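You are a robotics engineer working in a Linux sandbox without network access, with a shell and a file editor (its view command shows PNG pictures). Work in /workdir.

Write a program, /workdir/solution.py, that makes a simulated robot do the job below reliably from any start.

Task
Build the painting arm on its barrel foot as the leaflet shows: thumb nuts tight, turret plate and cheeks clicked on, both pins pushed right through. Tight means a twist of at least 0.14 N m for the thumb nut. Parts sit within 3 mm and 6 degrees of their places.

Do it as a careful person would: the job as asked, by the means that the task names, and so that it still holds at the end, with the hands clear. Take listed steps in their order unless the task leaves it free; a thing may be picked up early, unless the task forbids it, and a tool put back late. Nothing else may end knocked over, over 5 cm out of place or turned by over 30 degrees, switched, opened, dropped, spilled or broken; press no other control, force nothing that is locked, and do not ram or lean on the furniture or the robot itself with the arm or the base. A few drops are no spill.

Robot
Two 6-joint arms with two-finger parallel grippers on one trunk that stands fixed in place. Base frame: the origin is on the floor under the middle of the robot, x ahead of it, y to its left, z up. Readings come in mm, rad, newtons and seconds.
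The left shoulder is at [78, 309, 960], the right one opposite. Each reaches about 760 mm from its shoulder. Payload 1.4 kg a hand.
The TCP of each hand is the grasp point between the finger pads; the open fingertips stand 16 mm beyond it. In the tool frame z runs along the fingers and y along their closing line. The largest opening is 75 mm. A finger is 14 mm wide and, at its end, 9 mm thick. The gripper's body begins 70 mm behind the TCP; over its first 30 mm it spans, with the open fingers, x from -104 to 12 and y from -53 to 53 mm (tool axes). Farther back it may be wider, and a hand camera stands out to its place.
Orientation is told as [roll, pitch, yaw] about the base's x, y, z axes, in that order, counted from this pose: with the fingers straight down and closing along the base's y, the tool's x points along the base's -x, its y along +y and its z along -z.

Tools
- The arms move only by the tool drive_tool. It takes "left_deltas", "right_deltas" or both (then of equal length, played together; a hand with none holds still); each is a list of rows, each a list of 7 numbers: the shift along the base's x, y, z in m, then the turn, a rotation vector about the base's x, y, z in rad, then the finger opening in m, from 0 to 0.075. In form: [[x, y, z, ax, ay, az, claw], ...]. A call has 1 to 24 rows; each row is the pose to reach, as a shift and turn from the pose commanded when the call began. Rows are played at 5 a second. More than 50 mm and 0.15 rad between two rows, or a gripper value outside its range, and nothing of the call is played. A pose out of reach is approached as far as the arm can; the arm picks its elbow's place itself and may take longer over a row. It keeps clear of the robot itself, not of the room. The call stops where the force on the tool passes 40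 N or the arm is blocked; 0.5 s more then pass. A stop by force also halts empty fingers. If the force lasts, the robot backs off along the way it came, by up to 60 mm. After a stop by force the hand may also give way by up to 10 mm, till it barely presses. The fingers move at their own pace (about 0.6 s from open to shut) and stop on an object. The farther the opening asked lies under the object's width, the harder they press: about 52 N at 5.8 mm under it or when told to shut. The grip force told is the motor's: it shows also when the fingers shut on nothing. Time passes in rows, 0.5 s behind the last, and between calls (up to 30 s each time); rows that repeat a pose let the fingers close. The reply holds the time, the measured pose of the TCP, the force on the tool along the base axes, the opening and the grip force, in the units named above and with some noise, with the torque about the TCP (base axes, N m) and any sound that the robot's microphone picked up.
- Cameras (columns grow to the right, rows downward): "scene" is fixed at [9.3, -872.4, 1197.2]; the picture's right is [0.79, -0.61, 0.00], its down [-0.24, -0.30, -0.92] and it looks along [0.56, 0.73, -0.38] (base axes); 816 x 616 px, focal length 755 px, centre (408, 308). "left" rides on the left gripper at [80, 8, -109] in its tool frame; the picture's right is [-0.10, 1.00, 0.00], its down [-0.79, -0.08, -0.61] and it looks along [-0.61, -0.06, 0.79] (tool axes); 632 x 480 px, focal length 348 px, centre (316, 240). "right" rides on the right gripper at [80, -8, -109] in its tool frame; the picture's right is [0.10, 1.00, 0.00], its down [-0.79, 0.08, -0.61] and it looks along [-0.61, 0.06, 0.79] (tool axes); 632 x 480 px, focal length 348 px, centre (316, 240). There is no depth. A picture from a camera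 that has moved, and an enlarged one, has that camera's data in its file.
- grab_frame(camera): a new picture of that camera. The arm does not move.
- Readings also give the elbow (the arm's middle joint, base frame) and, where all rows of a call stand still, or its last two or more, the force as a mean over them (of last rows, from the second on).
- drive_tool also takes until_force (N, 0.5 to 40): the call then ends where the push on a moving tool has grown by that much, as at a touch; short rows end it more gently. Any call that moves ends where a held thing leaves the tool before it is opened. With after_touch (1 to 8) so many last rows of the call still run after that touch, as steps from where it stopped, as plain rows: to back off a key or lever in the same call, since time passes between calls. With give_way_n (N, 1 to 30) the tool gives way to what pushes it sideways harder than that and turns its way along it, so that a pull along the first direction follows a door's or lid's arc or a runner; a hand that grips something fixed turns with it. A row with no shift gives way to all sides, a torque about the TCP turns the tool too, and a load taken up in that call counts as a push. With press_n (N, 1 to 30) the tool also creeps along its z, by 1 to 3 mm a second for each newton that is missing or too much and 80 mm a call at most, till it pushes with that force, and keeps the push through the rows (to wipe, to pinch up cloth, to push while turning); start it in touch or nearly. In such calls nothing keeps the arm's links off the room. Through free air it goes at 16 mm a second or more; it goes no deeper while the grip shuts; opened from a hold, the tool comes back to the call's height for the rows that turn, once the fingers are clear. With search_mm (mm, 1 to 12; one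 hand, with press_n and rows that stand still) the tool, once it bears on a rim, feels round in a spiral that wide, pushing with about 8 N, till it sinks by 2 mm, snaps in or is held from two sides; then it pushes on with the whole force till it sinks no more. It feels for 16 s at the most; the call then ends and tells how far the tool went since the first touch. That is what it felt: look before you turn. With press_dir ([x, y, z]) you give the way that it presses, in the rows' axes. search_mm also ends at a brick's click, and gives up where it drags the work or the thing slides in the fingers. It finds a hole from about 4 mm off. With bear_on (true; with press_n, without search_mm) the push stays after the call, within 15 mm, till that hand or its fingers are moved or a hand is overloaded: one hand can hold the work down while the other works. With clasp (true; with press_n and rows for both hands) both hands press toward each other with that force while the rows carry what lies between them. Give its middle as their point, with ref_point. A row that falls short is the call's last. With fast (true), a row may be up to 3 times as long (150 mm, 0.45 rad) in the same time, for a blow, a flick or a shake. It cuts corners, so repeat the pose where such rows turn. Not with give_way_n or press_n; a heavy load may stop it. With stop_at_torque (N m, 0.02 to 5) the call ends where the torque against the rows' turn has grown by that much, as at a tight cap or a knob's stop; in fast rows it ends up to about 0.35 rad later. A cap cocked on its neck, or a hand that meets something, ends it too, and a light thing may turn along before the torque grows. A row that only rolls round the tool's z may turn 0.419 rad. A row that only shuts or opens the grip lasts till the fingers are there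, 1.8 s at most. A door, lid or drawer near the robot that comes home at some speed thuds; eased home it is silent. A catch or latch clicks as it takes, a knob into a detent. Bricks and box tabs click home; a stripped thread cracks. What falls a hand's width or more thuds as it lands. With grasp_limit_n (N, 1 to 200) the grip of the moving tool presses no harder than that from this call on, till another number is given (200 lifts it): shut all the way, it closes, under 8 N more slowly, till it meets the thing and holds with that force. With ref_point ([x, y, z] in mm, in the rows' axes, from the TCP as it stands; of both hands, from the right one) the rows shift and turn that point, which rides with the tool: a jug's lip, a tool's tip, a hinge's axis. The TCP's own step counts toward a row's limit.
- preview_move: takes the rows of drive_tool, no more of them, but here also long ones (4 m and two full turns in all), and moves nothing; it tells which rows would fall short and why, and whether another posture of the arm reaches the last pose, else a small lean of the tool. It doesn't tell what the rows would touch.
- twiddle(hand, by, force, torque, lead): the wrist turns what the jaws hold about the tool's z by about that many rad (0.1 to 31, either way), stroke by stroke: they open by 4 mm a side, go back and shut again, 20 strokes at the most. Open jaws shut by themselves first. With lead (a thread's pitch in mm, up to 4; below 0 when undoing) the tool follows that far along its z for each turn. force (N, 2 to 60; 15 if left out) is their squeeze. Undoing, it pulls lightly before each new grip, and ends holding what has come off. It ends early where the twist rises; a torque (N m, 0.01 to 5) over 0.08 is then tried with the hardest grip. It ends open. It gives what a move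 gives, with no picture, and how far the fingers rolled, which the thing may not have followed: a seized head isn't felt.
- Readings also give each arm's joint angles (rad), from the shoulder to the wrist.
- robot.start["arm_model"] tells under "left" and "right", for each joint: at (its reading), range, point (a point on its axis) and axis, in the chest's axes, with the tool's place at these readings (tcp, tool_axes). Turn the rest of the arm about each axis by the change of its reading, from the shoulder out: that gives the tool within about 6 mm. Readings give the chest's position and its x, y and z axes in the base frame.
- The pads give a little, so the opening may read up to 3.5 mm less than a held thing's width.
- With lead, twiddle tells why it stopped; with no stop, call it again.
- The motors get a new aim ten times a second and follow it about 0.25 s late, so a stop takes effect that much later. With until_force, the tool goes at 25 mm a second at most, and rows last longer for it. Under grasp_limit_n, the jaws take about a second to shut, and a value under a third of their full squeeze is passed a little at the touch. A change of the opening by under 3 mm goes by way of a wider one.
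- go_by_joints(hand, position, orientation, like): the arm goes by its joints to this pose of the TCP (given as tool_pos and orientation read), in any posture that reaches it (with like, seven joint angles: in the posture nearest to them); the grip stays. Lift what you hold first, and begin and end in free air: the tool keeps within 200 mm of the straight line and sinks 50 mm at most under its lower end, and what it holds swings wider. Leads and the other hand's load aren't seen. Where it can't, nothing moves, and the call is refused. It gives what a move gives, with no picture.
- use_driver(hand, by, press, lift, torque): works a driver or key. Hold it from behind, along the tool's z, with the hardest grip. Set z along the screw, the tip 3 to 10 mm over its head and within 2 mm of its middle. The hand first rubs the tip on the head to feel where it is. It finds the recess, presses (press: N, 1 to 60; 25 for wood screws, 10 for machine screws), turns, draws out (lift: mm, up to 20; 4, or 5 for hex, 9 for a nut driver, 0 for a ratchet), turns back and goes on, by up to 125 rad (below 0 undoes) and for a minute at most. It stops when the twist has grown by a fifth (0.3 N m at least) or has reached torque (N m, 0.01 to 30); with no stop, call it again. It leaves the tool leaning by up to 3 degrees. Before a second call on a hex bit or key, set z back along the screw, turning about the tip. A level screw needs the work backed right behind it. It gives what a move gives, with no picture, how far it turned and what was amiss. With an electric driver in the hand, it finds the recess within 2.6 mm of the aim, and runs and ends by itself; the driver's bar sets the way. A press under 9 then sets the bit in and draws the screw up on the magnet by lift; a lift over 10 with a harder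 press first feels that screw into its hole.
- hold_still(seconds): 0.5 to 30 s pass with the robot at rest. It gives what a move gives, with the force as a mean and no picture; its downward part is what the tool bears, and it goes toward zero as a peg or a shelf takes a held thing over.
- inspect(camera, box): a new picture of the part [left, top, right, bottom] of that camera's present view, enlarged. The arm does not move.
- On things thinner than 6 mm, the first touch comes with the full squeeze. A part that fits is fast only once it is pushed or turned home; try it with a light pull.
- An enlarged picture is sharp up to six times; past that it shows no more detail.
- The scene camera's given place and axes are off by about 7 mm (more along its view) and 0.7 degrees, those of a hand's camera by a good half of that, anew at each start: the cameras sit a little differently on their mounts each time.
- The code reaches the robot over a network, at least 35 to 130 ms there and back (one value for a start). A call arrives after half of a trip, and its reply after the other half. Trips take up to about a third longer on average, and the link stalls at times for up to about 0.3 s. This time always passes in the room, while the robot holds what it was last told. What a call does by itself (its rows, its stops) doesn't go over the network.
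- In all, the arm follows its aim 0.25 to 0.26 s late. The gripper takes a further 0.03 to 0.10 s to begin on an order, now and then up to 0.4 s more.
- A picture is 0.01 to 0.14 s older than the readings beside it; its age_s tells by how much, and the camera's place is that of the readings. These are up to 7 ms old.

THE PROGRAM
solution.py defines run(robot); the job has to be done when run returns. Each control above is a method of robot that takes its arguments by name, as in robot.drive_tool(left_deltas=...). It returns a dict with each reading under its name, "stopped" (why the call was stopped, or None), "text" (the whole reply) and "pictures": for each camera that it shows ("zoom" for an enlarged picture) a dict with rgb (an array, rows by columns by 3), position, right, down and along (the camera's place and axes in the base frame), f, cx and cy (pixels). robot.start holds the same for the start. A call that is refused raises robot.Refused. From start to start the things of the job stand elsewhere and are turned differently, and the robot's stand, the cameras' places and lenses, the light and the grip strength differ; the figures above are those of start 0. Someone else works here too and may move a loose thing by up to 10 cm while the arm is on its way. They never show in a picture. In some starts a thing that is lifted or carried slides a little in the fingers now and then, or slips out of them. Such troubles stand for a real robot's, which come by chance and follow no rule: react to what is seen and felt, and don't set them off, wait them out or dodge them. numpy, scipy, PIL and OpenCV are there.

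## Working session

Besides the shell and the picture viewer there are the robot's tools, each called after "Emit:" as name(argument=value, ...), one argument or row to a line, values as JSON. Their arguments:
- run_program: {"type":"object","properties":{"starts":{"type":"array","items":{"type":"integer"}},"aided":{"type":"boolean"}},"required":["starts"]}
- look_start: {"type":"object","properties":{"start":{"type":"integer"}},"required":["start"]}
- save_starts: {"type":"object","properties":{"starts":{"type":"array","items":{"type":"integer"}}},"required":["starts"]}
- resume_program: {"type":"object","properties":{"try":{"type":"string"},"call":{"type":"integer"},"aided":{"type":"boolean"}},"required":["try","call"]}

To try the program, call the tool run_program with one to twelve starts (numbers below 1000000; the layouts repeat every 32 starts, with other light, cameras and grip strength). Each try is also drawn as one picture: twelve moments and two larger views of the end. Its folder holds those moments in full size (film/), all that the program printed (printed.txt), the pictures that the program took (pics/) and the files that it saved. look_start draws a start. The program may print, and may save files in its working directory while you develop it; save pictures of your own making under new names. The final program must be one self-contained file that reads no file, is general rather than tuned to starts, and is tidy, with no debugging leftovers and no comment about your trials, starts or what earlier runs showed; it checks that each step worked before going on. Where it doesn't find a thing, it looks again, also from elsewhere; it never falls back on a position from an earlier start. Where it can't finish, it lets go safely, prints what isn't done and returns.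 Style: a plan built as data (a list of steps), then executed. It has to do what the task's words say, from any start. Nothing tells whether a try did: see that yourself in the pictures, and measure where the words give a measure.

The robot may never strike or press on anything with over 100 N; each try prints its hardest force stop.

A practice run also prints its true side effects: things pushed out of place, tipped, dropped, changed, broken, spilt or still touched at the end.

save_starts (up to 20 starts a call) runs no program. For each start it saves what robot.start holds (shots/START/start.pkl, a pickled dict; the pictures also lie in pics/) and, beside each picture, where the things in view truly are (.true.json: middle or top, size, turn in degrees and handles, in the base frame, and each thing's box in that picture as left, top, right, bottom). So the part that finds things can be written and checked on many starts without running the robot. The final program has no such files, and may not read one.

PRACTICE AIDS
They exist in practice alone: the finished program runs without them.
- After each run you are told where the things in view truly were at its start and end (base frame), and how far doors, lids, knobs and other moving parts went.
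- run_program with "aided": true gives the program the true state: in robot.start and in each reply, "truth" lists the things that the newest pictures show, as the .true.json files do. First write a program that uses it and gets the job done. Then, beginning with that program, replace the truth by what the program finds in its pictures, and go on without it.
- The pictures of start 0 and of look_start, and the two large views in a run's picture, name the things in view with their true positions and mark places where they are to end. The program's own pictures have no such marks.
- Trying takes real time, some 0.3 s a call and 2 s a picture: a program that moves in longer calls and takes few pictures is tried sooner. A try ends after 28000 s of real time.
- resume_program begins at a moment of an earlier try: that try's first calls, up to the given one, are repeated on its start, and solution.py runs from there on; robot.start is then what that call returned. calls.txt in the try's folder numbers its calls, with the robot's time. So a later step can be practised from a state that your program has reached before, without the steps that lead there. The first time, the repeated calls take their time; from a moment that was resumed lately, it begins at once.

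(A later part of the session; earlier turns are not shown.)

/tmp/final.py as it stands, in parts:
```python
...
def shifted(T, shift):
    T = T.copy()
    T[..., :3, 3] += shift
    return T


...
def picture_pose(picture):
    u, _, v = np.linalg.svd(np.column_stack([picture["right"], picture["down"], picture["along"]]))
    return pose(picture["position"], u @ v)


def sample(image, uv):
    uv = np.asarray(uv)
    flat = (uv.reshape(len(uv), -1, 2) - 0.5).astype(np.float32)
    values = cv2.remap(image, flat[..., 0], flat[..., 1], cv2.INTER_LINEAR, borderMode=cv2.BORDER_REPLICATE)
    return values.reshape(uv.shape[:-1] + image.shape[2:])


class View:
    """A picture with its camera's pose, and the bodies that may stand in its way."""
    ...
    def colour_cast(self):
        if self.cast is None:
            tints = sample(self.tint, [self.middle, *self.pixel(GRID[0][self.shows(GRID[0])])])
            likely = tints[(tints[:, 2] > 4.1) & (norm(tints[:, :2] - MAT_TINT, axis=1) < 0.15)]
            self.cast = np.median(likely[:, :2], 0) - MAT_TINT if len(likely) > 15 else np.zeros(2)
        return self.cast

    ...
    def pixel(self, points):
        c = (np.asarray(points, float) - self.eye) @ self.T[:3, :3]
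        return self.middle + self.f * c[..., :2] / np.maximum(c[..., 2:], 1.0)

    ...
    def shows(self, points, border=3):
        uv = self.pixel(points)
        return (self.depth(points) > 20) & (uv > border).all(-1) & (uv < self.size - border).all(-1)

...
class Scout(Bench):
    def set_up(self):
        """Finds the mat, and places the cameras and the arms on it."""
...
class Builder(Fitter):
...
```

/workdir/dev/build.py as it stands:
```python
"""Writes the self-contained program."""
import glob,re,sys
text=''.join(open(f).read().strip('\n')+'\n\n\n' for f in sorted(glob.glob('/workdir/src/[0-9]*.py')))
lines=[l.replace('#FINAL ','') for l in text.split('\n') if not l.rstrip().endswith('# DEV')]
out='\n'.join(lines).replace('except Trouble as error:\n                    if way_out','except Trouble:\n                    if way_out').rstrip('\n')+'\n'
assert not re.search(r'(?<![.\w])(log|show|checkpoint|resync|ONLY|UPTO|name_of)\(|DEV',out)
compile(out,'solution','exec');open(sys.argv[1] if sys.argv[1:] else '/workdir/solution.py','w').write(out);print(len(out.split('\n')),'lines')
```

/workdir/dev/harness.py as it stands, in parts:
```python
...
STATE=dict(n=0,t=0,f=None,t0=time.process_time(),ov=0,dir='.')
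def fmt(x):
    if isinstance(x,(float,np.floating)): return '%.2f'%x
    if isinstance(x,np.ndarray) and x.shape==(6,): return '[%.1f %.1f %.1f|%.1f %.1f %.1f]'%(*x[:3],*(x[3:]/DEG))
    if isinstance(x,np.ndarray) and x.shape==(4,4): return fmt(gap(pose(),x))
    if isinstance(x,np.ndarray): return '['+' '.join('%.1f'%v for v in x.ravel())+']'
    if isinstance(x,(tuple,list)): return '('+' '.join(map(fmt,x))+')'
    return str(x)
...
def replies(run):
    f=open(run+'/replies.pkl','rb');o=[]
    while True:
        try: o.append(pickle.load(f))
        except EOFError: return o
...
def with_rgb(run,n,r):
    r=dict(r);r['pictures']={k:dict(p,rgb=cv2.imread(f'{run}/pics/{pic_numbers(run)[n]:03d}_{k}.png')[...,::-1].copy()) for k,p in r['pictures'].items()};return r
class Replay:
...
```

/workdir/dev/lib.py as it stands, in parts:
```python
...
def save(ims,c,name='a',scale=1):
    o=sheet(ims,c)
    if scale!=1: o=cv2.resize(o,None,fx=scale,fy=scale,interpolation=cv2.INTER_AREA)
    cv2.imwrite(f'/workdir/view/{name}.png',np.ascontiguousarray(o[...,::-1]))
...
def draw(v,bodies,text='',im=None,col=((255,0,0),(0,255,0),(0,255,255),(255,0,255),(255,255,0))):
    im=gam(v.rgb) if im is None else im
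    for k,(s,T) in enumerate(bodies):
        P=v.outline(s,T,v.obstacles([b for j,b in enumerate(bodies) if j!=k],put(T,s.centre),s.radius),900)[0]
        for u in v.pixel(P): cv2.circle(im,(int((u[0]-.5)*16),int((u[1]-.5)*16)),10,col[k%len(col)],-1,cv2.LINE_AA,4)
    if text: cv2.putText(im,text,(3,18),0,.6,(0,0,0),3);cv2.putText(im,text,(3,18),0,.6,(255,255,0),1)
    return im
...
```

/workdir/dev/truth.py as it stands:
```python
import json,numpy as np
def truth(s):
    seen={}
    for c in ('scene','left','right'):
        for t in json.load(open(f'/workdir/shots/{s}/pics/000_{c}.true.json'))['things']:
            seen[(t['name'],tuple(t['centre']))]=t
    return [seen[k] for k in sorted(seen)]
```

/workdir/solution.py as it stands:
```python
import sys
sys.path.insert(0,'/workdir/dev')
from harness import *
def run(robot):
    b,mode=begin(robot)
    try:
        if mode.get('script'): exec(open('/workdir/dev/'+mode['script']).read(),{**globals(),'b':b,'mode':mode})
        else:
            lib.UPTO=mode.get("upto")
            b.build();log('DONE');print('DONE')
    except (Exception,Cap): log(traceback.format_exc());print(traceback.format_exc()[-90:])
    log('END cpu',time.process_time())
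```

```bash
cd /workdir; cat src/30_vision.py
```

```text
# ---------------------------------------------------------------- pictures and edge fitting

MAT_TINT = vec(-0.08, 0.08)
LIFT = (255 * (np.arange(256) / 255) ** 0.6).astype(np.float32)


def picture_pose(picture):
    u, _, v = np.linalg.svd(np.column_stack([picture["right"], picture["down"], picture["along"]]))
    return pose(picture["position"], u @ v)


def sample(image, uv):
    uv = np.asarray(uv)
    flat = (uv.reshape(len(uv), -1, 2) - 0.5).astype(np.float32)
    values = cv2.remap(image, flat[..., 0], flat[..., 1], cv2.INTER_LINEAR, borderMode=cv2.BORDER_REPLICATE)
    return values.reshape(uv.shape[:-1] + image.shape[2:])


class View:
    """A picture with its camera's pose, and the bodies that may stand in its way."""

    def __init__(self, picture, T, blockers=()):
        self.rgb, self.T, self.blockers = picture["rgb"], T, list(blockers)
        self.f, self.middle = picture["f"], vec(picture["cx"], picture["cy"])
        self.size = vec(*self.rgb.shape[1::-1])
        self.lifted = cv2.GaussianBlur(LIFT[self.rgb], (0, 0), 0.7)
        self.cast, self.masks = None, {}

    def tint(self):
        """Redness, blueness and brightness, as logarithms."""
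        r, g, b = np.moveaxis(np.log(cv2.GaussianBlur(self.rgb.astype(np.float32), (0, 0), 1.2) + 4), 2, 0)
        return np.dstack([r - g, b - g, g])

    def colour_cast(self):
        if self.cast is None:
            tints = sample(self.tint, [self.middle, *self.pixel(GRID[0][self.shows(GRID[0])])])
            likely = tints[(tints[:, 2] > 4.1) & (norm(tints[:, :2] - MAT_TINT, axis=1) < 0.15)]
            self.cast = np.median(likely[:, :2], 0) - MAT_TINT if len(likely) > 15 else np.zeros(2)
        return self.cast

    def mat(self):
        """Where the picture shows the bare, pale blue mat."""
        redness, blueness = np.moveaxis(self.tint[..., :2] - self.colour_cast() - MAT_TINT, 2, 0)
        bare = (np.abs(blueness - redness - 0.07) < 0.15) & (np.abs(blueness + redness) < 0.1) & (self.tint[..., 2] > 3.9)
        return cv2.erode(bare.astype(np.uint8), np.ones((5, 5)), borderValue=0).astype(np.float32)

    @property
    def eye(self):
        return self.T[:3, 3]

    def depth(self, points):
        return (np.asarray(points) - self.eye) @ self.T[:3, 2]

    def pixel(self, points):
        c = (np.asarray(points, float) - self.eye) @ self.T[:3, :3]
        return self.middle + self.f * c[..., :2] / np.maximum(c[..., 2:], 1.0)

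    def ray(self, uv):
        xy = (np.asarray(uv, float) - self.middle) / self.f
        return unit(np.concatenate([xy, np.ones_like(xy[..., :1])], -1) @ self.T[:3, :3].T)

    def on_level(self, uv, z=0.0):
        d = self.ray(uv)
        return self.eye + d * ((z - self.eye[2]) / np.minimum(d[..., 2:], -1e-3))

    def shows(self, points, border=3):
        uv = self.pixel(points)
        return (self.depth(points) > 20) & (uv > border).all(-1) & (uv < self.size - border).all(-1)

    def slopes(self, points, normals, pivot):
        """How many pixels the points move along the normals for each part of a small shift and turn."""
        c = (points - self.eye) @ self.T[:3, :3]
        g = np.c_[normals, -(normals * c[:, :2]).sum(1) / c[:, 2]] * (self.f / c[:, 2:]) @ self.T[:3, :3].T
        return np.c_[g, np.cross(points - pivot, g)]

    def obstacles(self, bodies, centre, radius):
        """What may hide a ball from this view: pieces of the bodies and of the robot."""
        return before(placed(bodies) + placed(self.blockers, 0.7), self.eye, centre, radius)

    def outline(self, shape, T, obstacles, most=350):
        """The shape's edge points that this view shows: (points, tangents, weights)."""
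        to_eye = unit(put(inv(T), self.eye) - shape.points)
        a, b = (to_eye * shape.n1).sum(1), (to_eye * shape.n2).sum(1)
        facing = np.where(shape.smooth, a * b < 0, np.maximum(a, b) > 0.08)
        facing &= np.abs((to_eye * shape.tangents).sum(1)) < 0.96
        index = np.flatnonzero(facing & self.shows(put(T, shape.points), 5))
        index = index[::max(1, len(index) // (2 * most))]
        index = index[~hidden_by(placed([(shape, T)]) + obstacles, self.eye, put(T, shape.points[index]))]
        index = index[np.linspace(0, len(index) - 1, min(most, len(index))).astype(int)]
        weights = shape.weights[index] * np.where(a[index] * b[index] < 0, 1.0, 0.6)
        return put(T, shape.points[index]), shape.tangents[index] @ T[:3, :3].T, weights


class Probes:
    """Search lines across a model's projected lines, with the likely places of the true line on each."""

    def __init__(self, view, points, tangents, weights, pivot, cov, ridge=False):
        uv = view.pixel(points)
        along = unit(view.pixel(points + 0.1 * tangents) - uv)
        self.normals = np.c_[-along[:, 1], along[:, 0]]
        self.J = view.slopes(points, self.normals, pivot)
        self.weights, self.uv, self.ridge = weights, uv, ridge
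        doubt = np.sqrt(((self.J @ cov) * self.J).sum(1))
        self.reach = int(np.clip(2.6 * np.percentile(doubt, 80) + 4, 5, 60))
        across = np.arange(-self.reach, self.reach + 1.0)[:, None] * self.normals[:, None]
        if ridge:
            bases = view.pixel(points[:, None] + np.linspace(-7, 7, 9)[:, None] * tangents[:, None])
            grey = sample(view.lifted, bases[:, :, None] + across[:, None]).mean((1, 3))
            width = max(1.0, view.f / 650)
            strength = (ndimage.gaussian_filter1d(grey, 0.6 * width) - ndimage.gaussian_filter1d(grey, 2.0 * width)).clip(0)
            level, self.sharpness = strength / (strength + 0.35), 0.25 * width
        else:
            bases = uv[:, None] + np.array([-2.0, 0, 2])[:, None] * along[:, None]
            colour = sample(view.lifted, bases[:, :, None] + across[:, None])
            strength = norm(np.gradient(colour.mean(1), axis=1), axis=-1)
            aslant = norm(colour[:, 2] - colour[:, 0], axis=-1) / 4
            clean = (strength - 1.3 * aslant - 0.5).clip(0)
            level, self.sharpness = clean / (clean + 4.0), 0.6
        before, after = np.roll(strength, 1, 1), np.roll(strength, -1, 1)
        peak = (strength >= before) & (strength > after)
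        peak[:, [0, -1]] = False
        self.level = level * peak * np.sqrt(strength / (ndimage.maximum_filter1d(strength, 9, axis=1) + 1e-6))
        bend = np.minimum(before - 2 * strength + after, -1e-6)
        self.places = np.arange(-self.reach, self.reach + 1.0) + (0.5 * (before - after) / bend).clip(-0.5, 0.5)

    def field(self, blur):
        out = self.level.copy()
        for k in range(1, min(int(2 * blur) + 1, self.reach)):
            fall = np.exp(-0.5 * (k / blur) ** 2)
            out[:, k:] = np.maximum(out[:, k:], fall * self.level[:, :-k])
            out[:, :-k] = np.maximum(out[:, :-k], fall * self.level[:, k:])
        return (out - 0.7 * out.mean(1, keepdims=True)) * self.weights[:, None]

    def scores(self, steps, blur):
        index = np.rint(steps @ self.J.T + self.reach).astype(np.int32).clip(0, 2 * self.reach)
        return self.field(blur).ravel()[index + np.arange(len(self.J)) * (2 * self.reach + 1)].sum(1)

    def nearest(self, step, blur):
        """For each line, the offset of its best match and that match's worth."""
        miss = self.places - (self.J @ step)[:, None]
        worth = self.level / (1 + (miss / blur) ** 2) ** 2
        rows, best = np.arange(len(worth)), worth.argmax(1)
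        return self.places[rows, best], worth[rows, best]


class Fit:
    """A fitted pose, its covariance about the pivot, and how well the pictures bear it out (0 to 1)."""

    def __init__(self, T, cov, score=0.0, support=0.0, probes=()):
        self.T, self.cov, self.score, self.support, self.probes = T, cov, score, support, probes

    def doubt(self):
        """The largest deviation in mm and in degrees."""
        return (np.sqrt(np.linalg.eigvalsh(self.cov[:3, :3])[-1]),
                np.sqrt(np.linalg.eigvalsh(self.cov[3:, 3:])[-1]) / DEG)


def search(probes, offset, prior, cov):
    """The step that best lays the model's lines on the pictures', by narrowing random search."""
    total = sum(p.weights.sum() for p in probes)
    J = np.vstack([p.J for p in probes])
    best, cloud = np.zeros(6), cov
    for count in (1500, 500, 300, 300):
        pixels = np.sqrt(((J @ cloud) * J).sum(1).mean())
        if pixels < 0.8:
            break
        steps = best + RANDOM.standard_normal((count, 6)) @ np.linalg.cholesky(cloud).T
        steps[0] = best
        away = steps + offset
        score = sum(p.scores(steps, max(1.0, pixels / 3)) for p in probes) / total
        order = np.argsort(0.006 * ((away @ prior) * away).sum(1) - score)
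        best = steps[order[0]]
        leaders = steps[order[:20]] - best
        cloud = 0.3 * leaders.T @ leaders / 20 + 0.03 * cloud
    return best


def fit_pose(make_probes, T0, cov, pivot, rounds=3):
    """Fits a pose to pictures. The pivot (own frame) is the point that the prior covariance refers to."""
    prior = np.linalg.inv(cov)
    T, doubt, fit = T0, cov, Fit(T0, cov)
    for k in range(rounds):
        probes = make_probes(T, put(T, pivot), doubt)
        if sum(len(p.J) for p in probes) < 12:
            return Fit(T0, cov)
        offset = gap(T0 @ pose(pivot), T @ pose(pivot))
        step = search(probes, offset, prior, doubt) if k < rounds - 1 else np.zeros(6)
        for blur in (3.0, 2.0, 1.5, 1.2, 1.2):
            H, g, support = prior.copy(), -prior @ offset, 0.0
            for p in probes:
                target, worth = p.nearest(step, blur * (0.7 if p.ridge else 1))
                w = worth * p.weights / p.sharpness ** 2 / 4
                H += (p.J * w[:, None]).T @ p.J
                g += p.J.T @ (w * target)
                support += worth @ p.weights
            step = np.linalg.solve(H, g)
        T = nudged(T, step, put(T, pivot))
        fit = Fit(T, np.linalg.inv(H), support / sum(p.weights.sum() for p in probes), support, probes)
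        fit.step = step
        doubt = fit.cov + doubt * (0.15 if k < rounds - 2 else 0.01)
    return fit


def sights_of(views, bodies, centre, radius):
    return [(view, view.obstacles(bodies, centre, radius)) for view in views]


def fit_shape(shape, T0, cov, sights, rounds=3, most=300):
    """Fits a shape's pose to (view, obstacles) pairs. The covariance is taken about the shape's centre."""
    def make_probes(T, about, doubt):
        outlines = [(view, view.outline(shape, T, obstacles, most)) for view, obstacles in sights]
        return [Probes(view, *lines, about, doubt) for view, lines in outlines if len(lines[0]) > 3]

    return fit_pose(make_probes, T0, cov, shape.centre, rounds)
```

```bash
cd /workdir; python dev/build.py dev/fallback.py; grep -E ' find |FOUND|LOST|TROUBLE' runs/022_start4/log.txt | cut -c1-170 | head -60
```

```text
2618 lines
54 find FOREARM [98.3 -352.1 10.0] (0.10 95.76 [128.9 -321.8 4.7|-0.1 0.0 136.7])
54 find FOREARM [-193.6 -136.7 14.6] (0.09 79.49 [-191.8 -100.2 15.4|4.1 17.2 176.0])
54 find FOREARM [138.3 -348.3 -7.0] (0.23 685.03 [171.3 -336.7 4.2|0.4 -0.2 130.2])
54 find FOREARM [-201.0 -197.7 41.1] (-0.02 51.48 [-203.3 -162.5 33.4|113.6 23.0 111.8])
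54 find FOREARM [227.3 -71.9 30.7] None
54 find FOREARM [125.0 -375.0 -7.0] (0.04 52.93 [151.8 -354.2 -3.2|103.1 -35.2 100.8])
54 find FOREARM [-191.9 -89.5 -1.9] (0.07 81.99 [-194.4 -121.7 -2.9|3.2 -90.0 -2.4])
54 find FOREARM [56.8 -349.0 42.4] (0.04 64.76 [69.9 -348.3 75.5|-46.8 97.3 -95.2])
54 find FOREARM [118.5 -326.5 30.8] (0.08 85.63 [121.5 -364.5 15.7|17.8 -77.1 0.2])
54 find FOREARM [155.0 -360.0 14.0] (0.04 45.86 [152.9 -324.4 3.9|-173.5 29.1 -1.1])
54 find BLOCK [161.1 -22.5 -5.4] (0.10 96.81 [163.7 -29.3 9.8|85.1 158.6 -0.1])
54 find BLOCK [50.0 167.7 -5.1] None
54 find BLOCK [-7.7 142.7 32.2] None
54 find BLOCK [-221.8 -307.0 -0.1] (0.08 53.61 [-217.1 -309.9 3.9|127.5 0.4 -126.8])
54 find BLOCK [187.2 -156.7 39.7] (0.02 35.74 [181.3 -150.6 14.7|90.0 -5.7 -5.4])
54 find BLOCK [-90.5 -445.5 49.0] None
54 find BLOCK [-93.0 -81.0 49.0] None
54 find BLOCK [-71.3 -357.3 -7.0] None
54 find BLOCK [-95.0 -422.0 35.0] None
54 find BLOCK [174.0 -71.8 37.9] (0.05 59.17 [161.6 -72.6 3.9|-3.7 89.9 3.6])
54 find SERVO [98.3 -352.1 10.0] (0.09 89.65 [82.4 -311.9 9.8|102.1 -40.5 102.0])
54 find SERVO [-193.6 -136.7 14.6] (0.25 421.05 [-192.8 -136.5 -11.9|0.0 -0.1 174.4])
54 find SERVO [138.3 -348.3 -7.0] (0.05 63.02 [114.2 -326.4 -2.2|51.3 78.9 -51.4])
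54 find SERVO [-201.0 -197.7 41.1] (0.08 72.93 [-195.1 -161.8 -2.0|76.4 -2.5 -3.3])
54 find SERVO [227.3 -71.9 30.7] (0.06 77.34 [236.4 -70.3 -12.7|0.0 -0.0 127.3])
54 find SERVO [125.0 -375.0 -7.0] (0.04 52.47 [130.9 -336.4 -2.1|90.9 52.2 -90.9])
54 find SERVO [-191.9 -89.5 -1.9] (0.06 72.07 [-188.6 -98.3 37.1|-142.7 9.2 -2.9])
54 find SERVO [56.8 -349.0 42.4] (0.03 48.64 [36.9 -336.5 30.6|-9.6 31.7 -101.6])
54 find SERVO [118.5 -326.5 30.8] (0.07 80.27 [102.1 -350.6 -2.4|23.1 96.8 123.7])
54 find SERVO [155.0 -360.0 14.0] (0.07 78.02 [119.0 -360.8 9.7|-120.2 -10.8 -102.0])
54 find BATTERY [-118.3 -15.2 16.9] (0.31 477.35 [-118.8 -8.6 -0.1|-0.1 0.0 41.6])
54 find BATTERY [-87.9 127.6 -4.9] None
54 find BATTERY [-129.3 -91.7 42.6] None
54 find BATTERY [-135.6 -133.3 49.0] None
54 find BATTERY [112.5 275.0 -7.0] None
54 find BATTERY [143.8 434.4 4.4] None
54 find BATTERY [141.7 367.5 7.0] (0.06 64.07 [122.4 361.9 1.2|-108.3 -32.3 -108.7])
54 find BATTERY [-109.3 44.8 -3.7] None
54 find BATTERY [222.7 295.4 -7.0] None
54 find BATTERY [-123.3 -52.8 32.2] None
54 FOUND BATTERY [-118.8 -8.6 -0.1|-0.1 0.0 41.6]
54 find WRIST_SERVO [-81.9 -324.8 -2.9] (0.09 52.91 [-73.8 -332.6 5.8|-87.9 -22.3 22.4])
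54 find WRIST_SERVO [-110.8 -422.5 47.8] None
54 find WRIST_SERVO [-95.6 -373.3 24.1] None
54 find WRIST_SERVO [-113.6 -343.6 7.0] (0.05 67.36 [-112.8 -345.1 2.3|2.5 4.5 118.4])
54 find WRIST_SERVO [40.2 452.1 21.0] None
54 find WRIST_SERVO [-70.0 -346.7 18.7] None
54 find WRIST_SERVO [108.8 452.6 21.0] None
54 find WRIST_SERVO [-90.0 -405.0 49.0] None
54 find WRIST_SERVO [-7.9 428.6 28.0] None
54 find WRIST_SERVO [-55.0 -295.0 -7.0] None
54 find NUT [-102.3 285.5 3.8] (0.46 224.78 [-103.9 280.9 -0.1|-0.1 -0.1 0.1])
54 FOUND NUT [-103.9 280.9 -0.1|-0.1 -0.1 0.1]
54 find NUT [142.4 406.4 14.7] None
54 find NUT [128.4 317.2 26.5] None
54 find NUT [-89.7 216.3 5.1] (0.29 187.13 [-91.9 215.3 -0.1|-0.1 -0.1 -1.1])
54 find NUT [-84.7 259.1 -6.2] None
54 find NUT [141.2 285.0 33.2] None
54 find NUT [132.1 447.9 27.5] None
54 find NUT [-98.5 325.2 -5.7] None
```

```bash
cd /workdir; ls runs/022_start4 runs/022_start4/film | head -50; cat dev/t_find.py; cat dev/t_plan.py; cat dev/tab.py
```

```text
runs/022_start4:
calls.txt
ck_55_c48c849aab18.pkl
film
film.png
log.txt
pics
printed.txt
replies.pkl
solution.py

runs/022_start4/film:
00_0s.png
01_46s.png
02_159s.png
03_312s.png
04_524s.png
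05_851s.png
06_1274s.png
07_1562s.png
08_1887s.png
09_2306s.png
10_3005s.png
11_3387s.png
from harness import *
from truth import truth
S=pickle.load(open('dev/scenes.pkl','rb'));STATE['dir']='view/'+sys.argv[1];os.makedirs(STATE['dir'],exist_ok=True);ims=[]
for s in map(int,sys.argv[2:]):
    run=sorted(glob.glob(f'runs/*_start{s}/survey.pkl'))[-1]
    b,V=load(run);O=S[s][0];t0=time.time();log('START',s)
    if not hasattr(b,'fitted'): b.__class__=Builder;b.fitted={'barrel':Part(BARREL,pose(),spread(.2,.1))};b.parts=[b.fitted['barrel']]+b.parts[:9];b.furniture[0]=TRUNK,pose(np.mean([a.base()[:3,3] for a in b.arms],0))
    miss=b.find([SERVO,FOREARM,BATTERY,NUT,NUT,BLOCK,WRIST_SERVO,SPACER,SPACER],V);o=''
    TT=[(t['name'],vec(*t['centre'])-O) for t in truth(s)]
    for p in b.parts[10:]:
        n,c=min(TT,key=lambda t:norm(t[1]-p.centre));o+=' %s:%.0f%s'%(name_of(p.kind)[:5],norm(c-p.centre),'' if p.T[2,2]>.99 else '(%d)'%(angle(p.T[:3,2],EZ)/DEG))
        v=clearest(V,b.bodies(p),p.centre,p.shape.radius)[0][0];u=v.pixel(p.centre);r=v.f*max(p.shape.radius*1.1,18)/v.depth(p.centre)
        w=View(dict(rgb=cv2.warpAffine(v.rgb,np.array([[80/r,0,79.5-(u[0]-.5)*80/r],[0,80/r,79.5-(u[1]-.5)*80/r]]),(160,160),flags=cv2.INTER_CUBIC),f=v.f*80/r,cx=80+(v.middle[0]-u[0])*80/r,cy=80+(v.middle[1]-u[1])*80/r),v.T)
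        ims.append(draw(w,[(p.shape,p.T)],col=((0,255,0),)))
    ims+=[ims[0]*0]*len(miss);print(s,'%.0fs'%(time.time()-t0),o,'MISSING' if miss else '',[name_of(k) for k in miss],flush=True)
    dump(b,f'dev/found_{s}.pkl')
save(ims,9,sys.argv[1])
"""Plans the whole job offline with ideal moves."""
from harness import *
STATE['dir']='view'
class Ideal(Builder):
    def pick(s,part,move,lift):
        part.T=part.T@move.relabel;s.held=part;a=part.T@move.grasp;s.o+=' | %s %s c%.1f w%.0f t%.0f'%(move.purpose,move.arm.hand[0],move.cost,move.width,angle(a[:3,2],-EZ)/DEG);s.cost=max(s.cost,move.cost)
        if move.purpose=='tow':
            s.o+=' sk%.0f'%(norm(gap(move.grasp,move.square)[3:])/DEG);arm=move.arm;arm.q=arm.joints(a);arm.load=part;arm.width=move.width;part.in_hand=inv(move.square);part.T=a@part.in_hand
    def set_aside(s,arm):
        rest=s.resting_place(arm);arm.load=None;arm.q=PARKED;arm.width=75
        if rest is None: raise Trouble('no rest')
        if not any(angle(rest[2,:3],(r@V)[2,:3])<.02 for r,_ in s.held.kind.rests for V in s.held.kind.variants): s.o+=' ODD'
        s.put_down(arm,rest)
    def put_down(s,arm,rest): s.held.T=rest;s.o+=' @%d,%d'%tuple(rest[:2,3])
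    def drag(s,part,move):
        a=part.T@move.grasp;s.o+=' | DRAG %s c%.1f t%.0f %s'%(move.arm.hand[0],move.cost,angle(a[:3,2],-EZ)/DEG,fmt(gap(part.T,move.rest)[:2]));part.T=move.rest
def ideal(old):
    b=Ideal(None);b.arms=old.arms;b.furniture=[old.furniture[0],(CLOTH,pose()),(LEAFLET,pose(190*EX))];b.parts=[Part(BARREL,pose(),None)];b.fitted={'barrel':b.parts[0]}
    b.lost=[Part(p.kind,p.T,p.cov) for p in old.parts[1:]]
    for p in list(b.lost): b.found(p)
    for arm in b.arms: arm.q=PARKED;arm.load=None
    return b
def plan(b,only=None):
    out=[];ok=True
    for phase in('ready','fit'):
        for st in PLAN:
            if phase=='ready' and st.home: continue
            t0=time.time();b.o='';b.cost=0;part=b.part_for(st) if phase=='fit' else b.rooms_to_come(st)[0];T0=part.T
            try:
                if only and st.home: pass
                elif phase=='ready': b.make_ready(st)
                else:
                    pl=Planner(b.room(part),b.arms,st,b.goal(st))
                    for hop in range(7):
                        if b.advance(part,pl): break
                    else: raise Trouble('hops')
            except Trouble as e:
                b.o+=' NONE(%s) %s'%(e,fmt(T0));ok&=phase=='ready'
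            if phase=='fit':
                if st.finish=='screw' and not only:
                    sw=Holds(b.room(part),b.arms,NUT).sweeps(b.goal(st));b.o+=' sweep %.0f'%(sw[0][2]/DEG) if sw else ' NONE sweep'
                part.T=b.goal(st);b.fitted[st.name]=part
            if b.o and (os.environ.get('ALL') or 'NONE' in b.o or not st.home and ('@' in b.o or 'DRAG' in b.o or b.cost>3.5)): out.append('  %s %-13s %.0fs'%(phase[0],st.name,time.time()-t0)+b.o)
    return ok,out
if __name__=='__main__':
    for s in map(int,sys.argv[1:]):
        b=ideal(load(f'dev/found_{s}.pkl'));ok,out=plan(b,os.environ.get('LOOSE'));print('start',s,-b.furniture[0][1][:2,3].round(),ok);print('\n'.join(out),flush=True)
"""Per step: calls / pushes / pokes."""
import sys,glob,re
runs=[r for a in sys.argv[1:] for r in sorted(glob.glob('runs/'+a+'*'))];T={}
for r in runs:
    step=None
    for l in open(r+'/log.txt'):
        w=l.split()
        if len(w)<2 or not w[0].isdigit(): continue
        if step: e[0]=int(w[0])-n0
        if w[1]=='CHECKPOINT': step=' '.join(w[2:-2]);n0=int(w[0]);e=T.setdefault(step,{}).setdefault(r,[0,0,0,0])
        elif step: e[1]+=w[1]=='pushed';e[2]+=w[1]=='poked';e[3]+=w[1]=='TROUBLE'
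print(' '*12+''.join('%-10s'%r[5:].replace('_start',':') for r in runs))
for s,d in T.items(): print('%-12s'%s[:11]+''.join('%-10s'%('%d/%d'%tuple(d[r][:2])+'p'*d[r][2]+'!'*min(d[r][3],3) if r in d else '') for r in runs))
```

```bash
cd /workdir; grep -E 'FOUND|LOST' runs/022_start4/log.txt | cut -c1-170 | head -20; grep -E ' find ' runs/022_start4/log.txt | awk '$6 ~ /^\(0\.[2-9]/ || $7 ~ /^\(0\.[2-9]/' | cut -c1-150 | head -50;  grep -E ' look ' runs/022_start4/log.txt | head -24 | cut -c1-150; cat dev/truth.py; ls shots
```

```text
54 FOUND BATTERY [-118.8 -8.6 -0.1|-0.1 0.0 41.6]
54 FOUND NUT [-103.9 280.9 -0.1|-0.1 -0.1 0.1]
54 FOUND NUT [-91.9 215.3 -0.1|-0.1 -0.1 -1.1]
54 FOUND SPACER [32.1 302.1 0.2|-0.0 -0.2 1.6]
54 FOUND SPACER [-120.8 120.2 0.0|0.0 -0.2 1.5]
115 FOUND SERVO [-192.5 -136.5 -11.8|-0.3 -0.3 174.0]
1473 FOUND FOREARM [171.2 -336.9 4.4|0.5 -0.3 130.2]
54 find FOREARM [138.3 -348.3 -7.0] (0.23 685.03 [171.3 -336.7 4.2|0.4 -0.2 130.2])
54 find SERVO [-193.6 -136.7 14.6] (0.25 421.05 [-192.8 -136.5 -11.9|0.0 -0.1 174.4])
54 find BATTERY [-118.3 -15.2 16.9] (0.31 477.35 [-118.8 -8.6 -0.1|-0.1 0.0 41.6])
54 find NUT [-102.3 285.5 3.8] (0.46 224.78 [-103.9 280.9 -0.1|-0.1 -0.1 0.1])
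54 find NUT [-89.7 216.3 5.1] (0.29 187.13 [-91.9 215.3 -0.1|-0.1 -0.1 -1.1])
54 find SPACER [32.2 302.3 6.0] (0.57 330.70 [32.1 302.1 0.2|-0.0 -0.2 1.6])
54 find SPACER [-121.0 120.1 6.0] (0.36 239.73 [-120.8 120.2 0.0|0.0 -0.2 1.5])
115 find SERVO [-194.3 -139.8 14.7] (0.32 586.69 [-192.5 -136.5 -11.8|-0.3 -0.3 174.0])
596 find FOREARM [146.5 -347.3 14.9] (0.23 714.58 [170.9 -337.3 4.6|0.5 -0.3 130.2])
1473 find FOREARM [147.7 -344.4 14.5] (0.30 934.31 [171.2 -336.9 4.4|0.5 -0.3 130.2])
14 look right True 0.65 106.77 [6.8 6.9 2.4|0.1 -3.2 -2.7] 19.49
18 look right True 0.55 97.18 [1.0 0.1 5.9|0.0 -3.1 -2.9] 19.98
20 look right True 0.74 70.86 [9.3 3.5 -1.6|-1.2 -2.8 -2.4] 19.01
24 look right True 0.64 56.71 [14.5 -1.1 4.8|-0.8 -2.6 -2.9] 20.28
28 look right True 0.64 56.14 [9.6 2.8 2.3|0.1 -3.5 -2.8] 20.27
32 look right True 0.67 91.73 [7.3 7.1 4.4|0.8 -3.2 -2.6] 20.31
37 look left False 0.54 306.81 [16.9 5.9 6.5|0.1 0.2 -2.7] 19.79
39 look left False 0.59 275.22 [1.5 1.5 -0.7|0.1 0.6 0.3] 3.74
43 look left False 0.53 223.89 [0.4 -0.1 -0.8|-0.4 0.1 -0.1] 3.38
47 look left False 0.60 126.26 [0.0 1.1 0.5|0.1 -0.1 0.2] 2.57
49 look left False 0.62 122.58 [-0.1 -1.4 -0.9|-0.2 -0.0 0.0] 1.97
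53 look left False 0.57 198.03 [-1.1 0.2 0.2|0.2 -0.1 0.1] 1.83
59 look right True 0.59 100.61 [0.3 4.0 4.0|0.5 -3.3 -2.7] 19.65
63 look right True 0.70 118.98 [12.4 4.3 0.2|-1.1 -2.8 -2.3] 19.24
65 look right True 0.58 52.66 [6.3 2.5 1.3|-1.3 -2.7 -2.8] 19.68
69 look right True 0.44 22.45 [34.0 -4.6 -37.0|-0.6 5.0 -4.1] 20.45
73 look right True 0.53 75.00 [3.6 3.9 5.5|-0.4 -3.2 -2.6] 20.31
77 look right True 0.48 41.31 [11.4 5.4 7.8|0.8 -3.4 -2.3] 21.48
81 look right True 0.51 74.81 [3.0 4.5 6.5|1.7 -2.9 -2.9] 21.74
86 look left False 0.55 209.93 [-0.5 -0.8 -0.9|0.2 -0.2 -0.0] 1.92
90 look left False 0.55 213.80 [-0.2 0.4 0.0|0.2 0.1 -0.1] 1.92
94 look left False 0.46 153.76 [0.6 0.4 -0.4|-0.1 0.0 0.0] 1.81
98 look left False 0.61 61.42 [-0.9 0.1 0.2|-0.1 0.1 -0.0] 1.84
100 look left False 0.56 264.10 [0.5 0.7 -0.2|-0.0 -0.1 0.1] 1.53
import json,numpy as np
def truth(s):
    seen={}
    for c in ('scene','left','right'):
        for t in json.load(open(f'/workdir/shots/{s}/pics/000_{c}.true.json'))['things']:
            seen[(t['name'],tuple(t['centre']))]=t
    return [seen[k] for k in sorted(seen)]
0
1
10
11
12
13
14
15
2
3
4
5
6
7
8
9
```

View /workdir/runs/022_start4/film/00_0s.png

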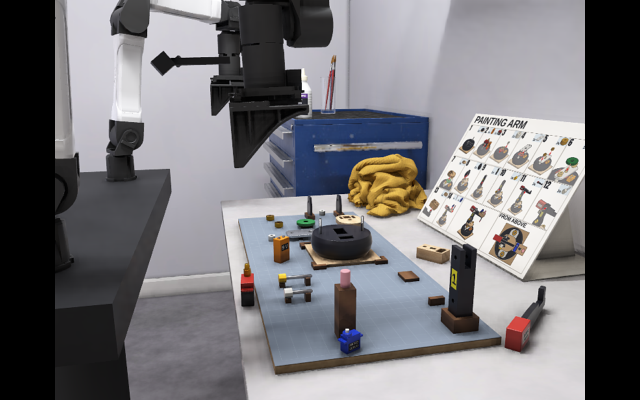

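```bash
cd /workdir; cat src/35_locate.py; grep -E ' look right' runs/022_start4/log.txt | awk '{print $1,$4}' | awk '$2=="False"' | head -3; for r in runs/02[0-2]_*; do echo $r $(grep -E ' look ' $r/log.txt | head -12 | awk '{printf "%s", substr($3,1,1) substr($4,1,1) " "}'); done
```

```text
# ---------------------------------------------------------------- where a camera is, from the mat's grid

def grid_lines():
    xs, ys = np.arange(-170.0, 111, CELL), np.arange(-350.0, 311, CELL)
    lengthwise = [(x, y + CELL / 2, 0) for x in xs for y in ys[:-1]]
    crosswise = [(x + CELL / 2, y, 0) for x in xs[:-1] for y in ys]
    return np.array(lengthwise + crosswise), np.array([EY] * len(lengthwise) + [EX] * len(crosswise))


CELL = 20.0
GRID = grid_lines()


def grid_probes(view, T, pivot, cov):
    points, tangents = put(T, GRID[0]), GRID[1] @ T[:3, :3].T
    ok = view.shows(points, 8) & (view.depth(points) < 1.7 * view.f)
    points, tangents = points[ok], tangents[ok]
    if len(points):
        strip = points[:, None] + np.linspace(-8, 8, 7)[:, None] * tangents[:, None]
        ok = sample(view.mat, view.pixel(strip)).min(1) > 0.9
        if ok.sum() > 3:
            return [Probes(view, points[ok], tangents[ok], np.ones(ok.sum()), pivot, cov, ridge=True)]
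    return []


def square_to_grid(view):
    """Turns the view's pose till the grid's lines run along the axes. Tells whether it found enough."""
    grey = view.lifted.mean(2)
    ridges = (cv2.GaussianBlur(grey, (0, 0), 1.0) - cv2.GaussianBlur(grey, (0, 0), 2.2)).clip(0) * view.mat
    lines = cv2.createLineSegmentDetector(0, 1.0, 0.6).detect((ridges * 200).clip(0, 255).astype(np.uint8))[0]
    lines = np.zeros((0, 4)) if lines is None else lines[:, 0] + 0.5
    length = norm(lines[:, :2] - lines[:, 2:], axis=1)
    lines, length = lines[length > 12], length[length > 12]
    if len(lines) < 12:
        return False
    for blur in (0.12, 0.08, 0.05, 0.03, 0.02, 0.01, 0.01):
        normal = unit(np.cross(view.ray(lines[:, :2]), view.ray(lines[:, 2:])))
        axis = np.eye(3)[np.abs(normal[:, :2]).argmin(1)]
        miss, J = (normal * axis).sum(1), np.cross(normal, axis)
        Jw = J * (length / (1 + (miss / blur) ** 2) ** 2)[:, None]
        view.T = nudged(view.T, np.r_[0, 0, 0, np.linalg.solve(Jw.T @ J + np.eye(3), -Jw.T @ miss)])
    return True


def step_to_grid(view):
    """Shifts a squared view's pose, by under half a cell, till the grid's pitch and lines agree."""
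    grey = view.lifted.mean(2)
    rows, columns = np.nonzero(view.mat)
    ridges = (grey - cv2.GaussianBlur(grey, (0, 0), 2.5)).clip(-3, 3)[rows, columns]
    floor = view.on_level(np.c_[columns, rows] + 0.5) - view.eye
    near = norm(floor, axis=1) < 490
    sums = [np.bincount(np.rint(floor[near, k] * 4 + 2000).astype(int), ridges[near], 4001) for k in (0, 1)]
    trials = []
    for scale in np.arange(0.86, 1.14, 0.002):
        bins = (np.arange(-2000, 2001) / 4 * scale % CELL * 2).astype(int) % 40
        folds = [ndimage.gaussian_filter1d(np.bincount(bins, s, 40), 1.0, mode="wrap") for s in sums]
        trials.append((sum(f.max() for f in folds), scale, [(f.argmax() + 0.5) / 2 for f in folds]))
    _, scale, phases = max(trials)
    shift = (-vec(*phases) - view.eye[:2]) % CELL - CELL / 2
    view.T = shifted(view.T, np.r_[shift, view.eye[2] * (scale - 1)])


def outline_of(view, marks, bodies, most):
    """The edges that the view shows of the marks, which are some of the bodies."""
    lines = [view.outline(s, T, view.obstacles([b for b in bodies if b[0] is not s], put(T, s.centre), s.radius), most)
             for s, T in marks]
    return [np.concatenate(column) for column in zip(*lines)]


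def fit_camera(views, cov, bodies, marks, rounds=3, pivot=None):
    """Moves the views of one camera to where the grid and the marks (fixed bodies) show them to be."""
    def make_probes(T, about, doubt):
        probes = [p for view in views for p in grid_probes(view, T, about, doubt)]
        for view, (points, tangents, weights) in outlines:
            ok = view.shows(put(T, points), 5)
            if ok.sum() > 3:
                probes.append(Probes(view, put(T, points[ok]), tangents[ok] @ T[:3, :3].T, weights[ok] / 2, about, doubt))
        return probes

    outlines = [(view, outline_of(view, marks, bodies, 200)) for view in views]
    fit = fit_pose(make_probes, pose(), cov, views[0].eye if pivot is None else pivot, rounds)
    for view in views:
        view.T = inv(fit.T) @ view.T
    return fit


def cell_scores(view, bodies, reach):
    """How well the fixed edges agree with the view's pose shifted by whole cells: [(score, shift)], best first."""
    scores, (points, tangents, weights) = [], outline_of(view, bodies, bodies, 300)
    for i, j in itertools.product(range(-reach, reach + 1), repeat=2):
        shift = vec(i, j, 0) * CELL
        ok = view.shows(points - shift)
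        score = 0.0
        if ok.sum() > 3:
            probes = Probes(view, points[ok] - shift, tangents[ok], weights[ok], view.eye, np.zeros((6, 6)))
            score = probes.scores(np.zeros((1, 6)), 1.0)[0]
        scores.append((score, shift))
    return sorted(scores, key=lambda s: -s[0])


def find_mat(picture):
    """The fixed camera's pose in the mat's frame; None if the mat isn't seen."""
    view = View(picture, picture_pose(picture))
    blueness = (view.tint[..., 1] - view.tint[..., 0]).clip(-0.1, 0.25) * (view.tint[..., 2] > 4.1)
    rim = np.vstack([np.linspace(a, b, 30) for a, b in itertools.pairwise(np.resize(rect(-1, 1, -1, 1), (5, 2)))])
    inner, outer = (layer((-30, -20) + rim * (vec(150, 340) + reach), 0) for reach in (-14, 20))
    origins = layer(list(itertools.product(range(300, 720, 5), range(-260, 260, 5))), MAT_HEIGHT)
    contrast = np.subtract(*(sample(blueness, view.pixel(origins[:, None] + ring)).mean(1) for ring in (inner, outer)))
    origin, fixed, trials = origins[contrast.argmax()], [(MAT, pose()), (BARREL.shape, pose())], []
    for shift in [(0, 0, 0), (14, 0, 0), (-14, 0, 0), (0, 14, 0), (0, -14, 0)]:
        trial = View(picture, shifted(view.T, -origin - shift))
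        fit = fit_camera([trial], spread(8, 0.8), fixed, fixed, rounds=5)
        trials.append((fit.score, trial.T))
    score, T = max(trials, key=lambda trial: trial[0])
    return T if score > 0.25 else None


def true_mount(views, mount):
    """A hand camera's pose on its tool, from pictures of the open fingers (views in the tool's frame)."""
    def make_probes(T, about, doubt):
        probes, fingers = [], fingers_at(T, WIDEST)
        for view, k in itertools.product(views, (0, 1)):
            lines = view.outline(*fingers[k], placed([fingers[1 - k]]))
            sure = (lines[2] == 1) & (put(inv(T), lines[0])[:, 2] > -38)
            probes.append(Probes(view, *(column[sure] for column in lines), about, doubt))
        return probes

    return inv(fit_pose(make_probes, pose(), spread(5, 0.4), 10 * EZ, 4).T) @ mount


runs/020_start105 rF rF rF rF rF rF lF lF lF lF lF lF
runs/020_start15 rF rF rF rF rF rF lF lF lF lF lF lF
runs/020_start41 rF rF rF rF rF rF lF lF lF lF lF lF
runs/020_start73 rF rF rF rF rF rF lF lF lF lF lF lF
runs/020_start9 rF rF rF rF rF rF lF lF lF lF lF lF
runs/021_start1 rF rF rF rF rF rF lF lF lF lF lF lF
runs/021_start13 rF rF rF rF rF rF lF lF lF lF lF lF
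runs/021_start15 rF rF rF rF rF rF lF lF lF lF lF lF
runs/021_start9 rF rF rF rF rF rF lF lF lF lF lF lF
runs/022_start0 rF rF rF rF rF rF lF lF lF lF lF lF
runs/022_start12 rF rF rF rF rF rF lF lF lF lF lF lF
runs/022_start13 rF rF rF rF rF rF lF lF lF lF lF lF
runs/022_start2 rF rF rF rF rF rF lF lF lF lF lF lF
runs/022_start3 rF rF rF rF rF rF lF lF lF lF lF lF
runs/022_start4 rT rT rT rT rT rT lF lF lF lF lF lF
runs/022_start7 rF rF rF rF rF rF lF lF lF lF lF lF
```

```bash
cd /workdir; cat > dev/t_cell.py <<'E'
from harness import *
lib.ONLY=None;lib.UPTO=None;lib.checkpoint=lambda *a:None
class Halt(BaseException): pass
run=glob.glob('/workdir/runs/'+sys.argv[1])[0]
b=Builder(Replay(run));old=lib.cell_scores;ims=[]
def cs(view,bodies,reach):
    r=old(view,bodies,reach);print(STATE['n'],fmt([(s,v[:2]) for s,v in r[:4]]));ims.append(draw(view,bodies));return r
lib.cell_scores=cs
def find(v): raise Halt
b.find=find
try: b.set_up()
except (Halt,SystemExit) as e: print(e)
save(ims[:6],3,'cell')
E
python dev/t_cell.py 022_start4; python dev/t_cell.py 022_start7;  python dev/t_cell.py 022_start4 >/dev/null; ls view/cell*
```

```text
37 ((193.65 [20.0 0.0]) (68.30 [20.0 -20.0]) (68.05 [20.0 20.0]) (59.52 [20.0 -40.0]))

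12 ((206.14 [0.0 -20.0]) (59.31 [0.0 0.0]) (59.06 [0.0 -40.0]) (51.99 [-20.0 -20.0]))
37 ((234.33 [0.0 -20.0]) (79.29 [0.0 0.0]) (75.43 [0.0 -40.0]) (63.49 [0.0 20.0]))

view/cell.png
```

```bash
cd /workdir; cat > dev/t_cast.py <<'E'
from harness import *
run=glob.glob('/workdir/runs/'+sys.argv[1])[0];R={x[0]:x for x in replies(run)};ims=[]
for n in map(int,sys.argv[2:]):
    r=with_rgb(run,n,R[n][3]);cam,p=next(iter(r['pictures'].items()))
    v=View(p,shifted(picture_pose(p),-vec(510,-55,752)))
    t=sample(v.tint,v.pixel(GRID[0][v.shows(GRID[0])]));print(n,cam,np.percentile(t,[25,50,75],axis=0).round(2).tolist(),v.colour_cast(),v.mat.mean())
    ims+=[v.rgb,np.dstack([v.mat*255]*3).astype(np.uint8)]
save(ims,4,'cast')
E
python dev/t_cast.py 022_start4 14 18 20 37
```

```text
14 right [[0.15, -0.08, 4.72], [0.15, -0.03, 5.0], [0.24, -0.02, 5.15]] [0. 0.] 0.0
18 right [[0.15, -0.1, 4.02], [0.16, -0.04, 4.99], [0.25, -0.03, 5.15]] [0. 0.] 0.0
20 right [[0.15, -0.04, 5.08], [0.15, -0.03, 5.21], [0.16, -0.03, 5.24]] [0. 0.] 0.0
37 left [[-0.05, 0.1, 4.89], [-0.05, 0.11, 5.19], [0.03, 0.12, 5.3]] [0.03 0.03] 0.26841047
```

View /workdir/view/cast.png

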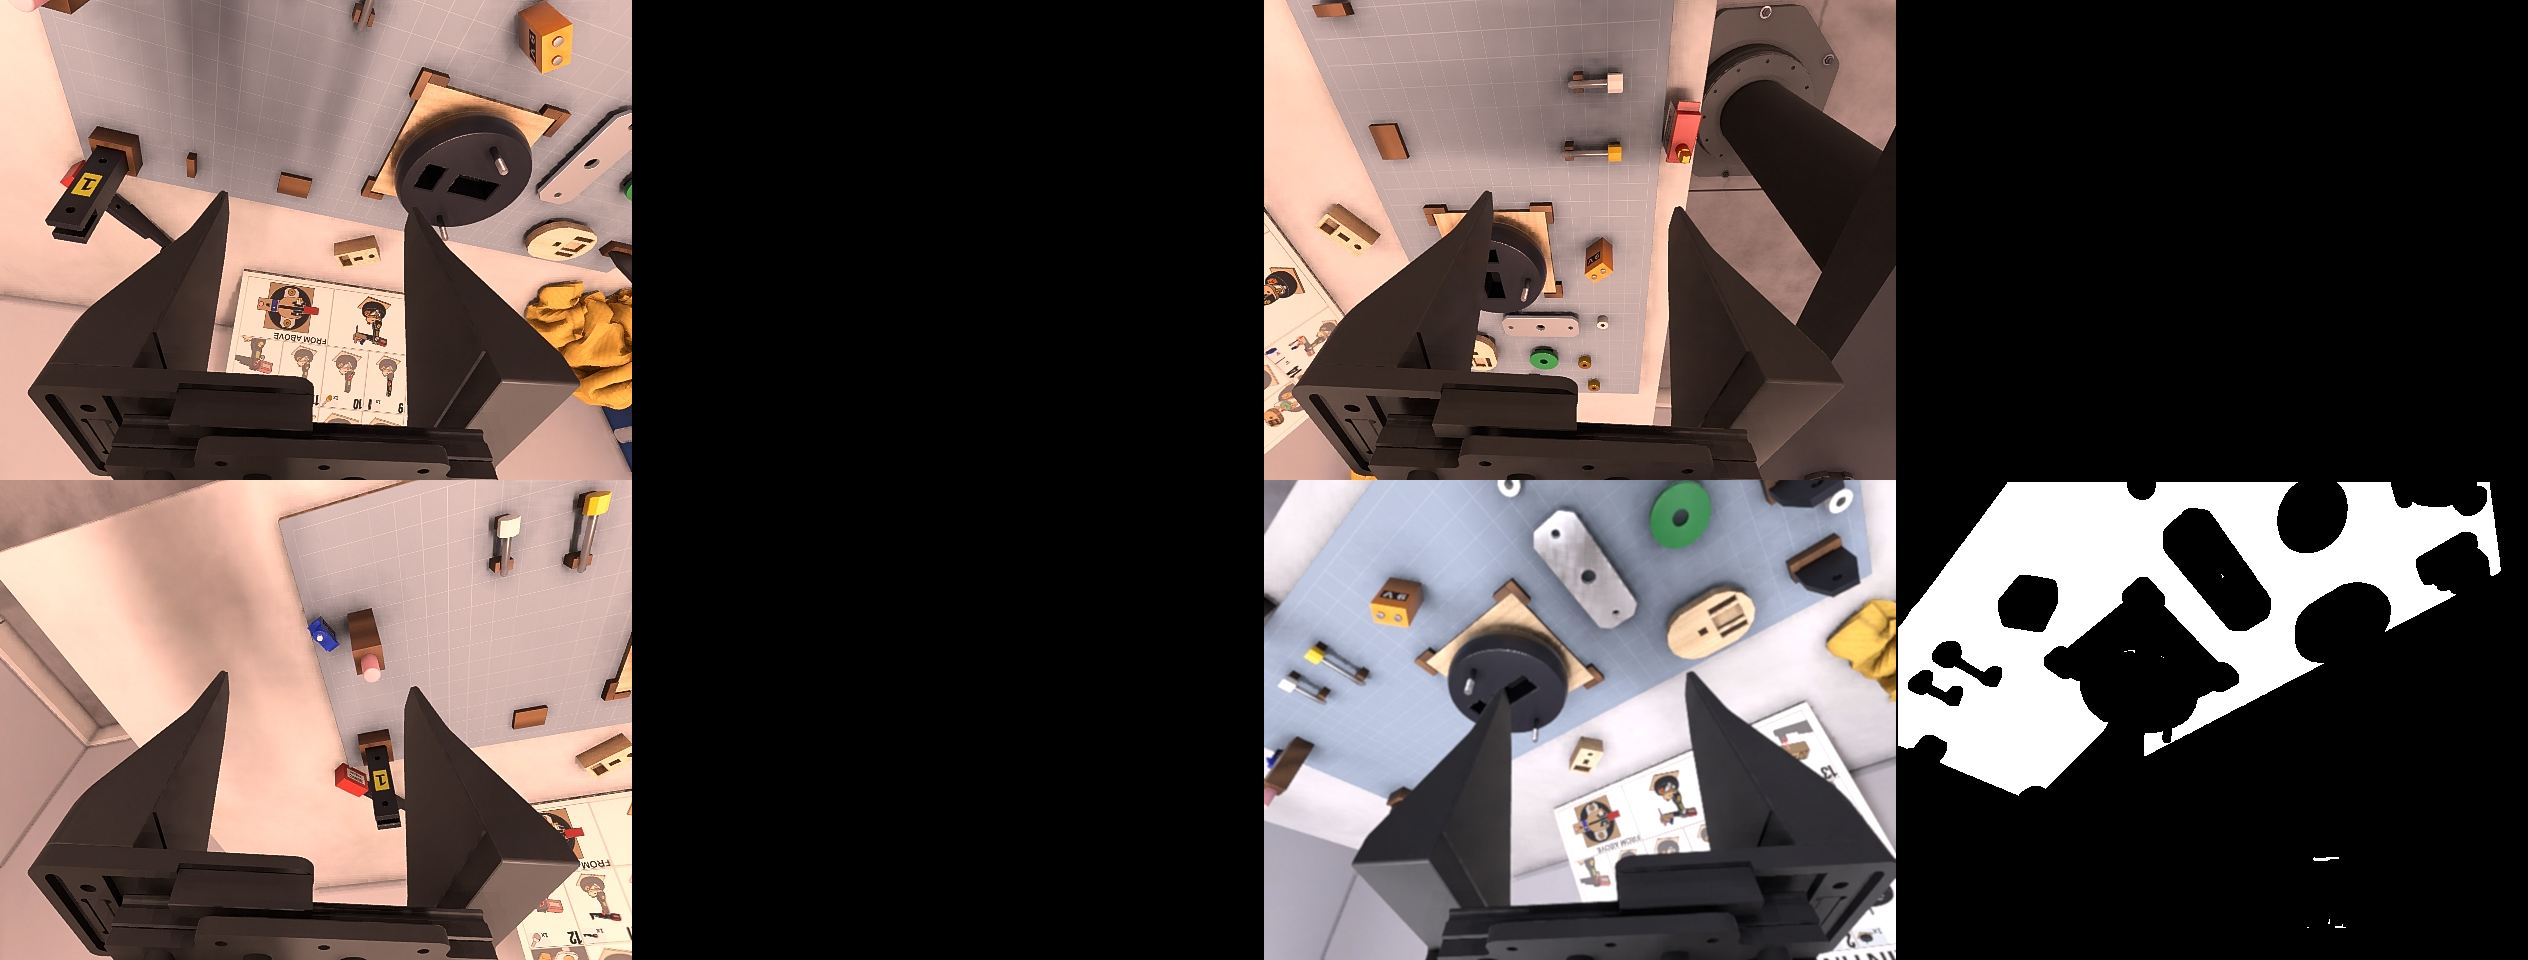

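Emit:
save_starts(
  starts=[32,33,34,35,36,37,38,39,40,41,42,43,44,45,46,47,64,65,66,67],
)

```text
shots/32: start.pkl, pics/000_scene.true.json, pics/000_right.true.json, pics/000_left.true.json
shots/33: start.pkl, pics/000_scene.true.json, pics/000_right.true.json, pics/000_left.true.json
shots/34: start.pkl, pics/000_scene.true.json, pics/000_right.true.json, pics/000_left.true.json
shots/35: start.pkl, pics/000_scene.true.json, pics/000_right.true.json, pics/000_left.true.json
shots/36: start.pkl, pics/000_scene.true.json, pics/000_right.true.json, pics/000_left.true.json
shots/37: start.pkl, pics/000_scene.true.json, pics/000_right.true.json, pics/000_left.true.json
shots/38: start.pkl, pics/000_scene.true.json, pics/000_right.true.json, pics/000_left.true.json
shots/39: start.pkl, pics/000_scene.true.json, pics/000_right.true.json, pics/000_left.true.json
shots/40: start.pkl, pics/000_scene.true.json, pics/000_right.true.json, pics/000_left.true.json
shots/41: start.pkl, pics/000_scene.true.json, pics/000_right.true.json, pics/000_left.true.json
shots/42: start.pkl, pics/000_scene.true.json, pics/000_right.true.json, pics/000_left.true.json
shots/43: start.pkl, pics/000_scene.true.json, pics/000_right.true.json, pics/000_left.true.json
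shots/44: start.pkl, pics/000_scene.true.json, pics/000_right.true.json, pics/000_left.true.json
shots/45: start.pkl, pics/000_scene.true.json, pics/000_right.true.json, pics/000_left.true.json
shots/46: start.pkl, pics/000_scene.true.json, pics/000_right.true.json, pics/000_left.true.json
shots/47: start.pkl, pics/000_scene.true.json, pics/000_right.true.json, pics/000_left.true.json
shots/64: start.pkl, pics/000_scene.true.json, pics/000_right.true.json, pics/000_left.true.json
shots/65: start.pkl, pics/000_scene.true.json, pics/000_right.true.json, pics/000_left.true.json
shots/66: start.pkl, pics/000_scene.true.json, pics/000_right.true.json, pics/000_left.true.json
shots/67: start.pkl, pics/000_scene.true.json, pics/000_right.true.json, pics/000_left.true.json
```

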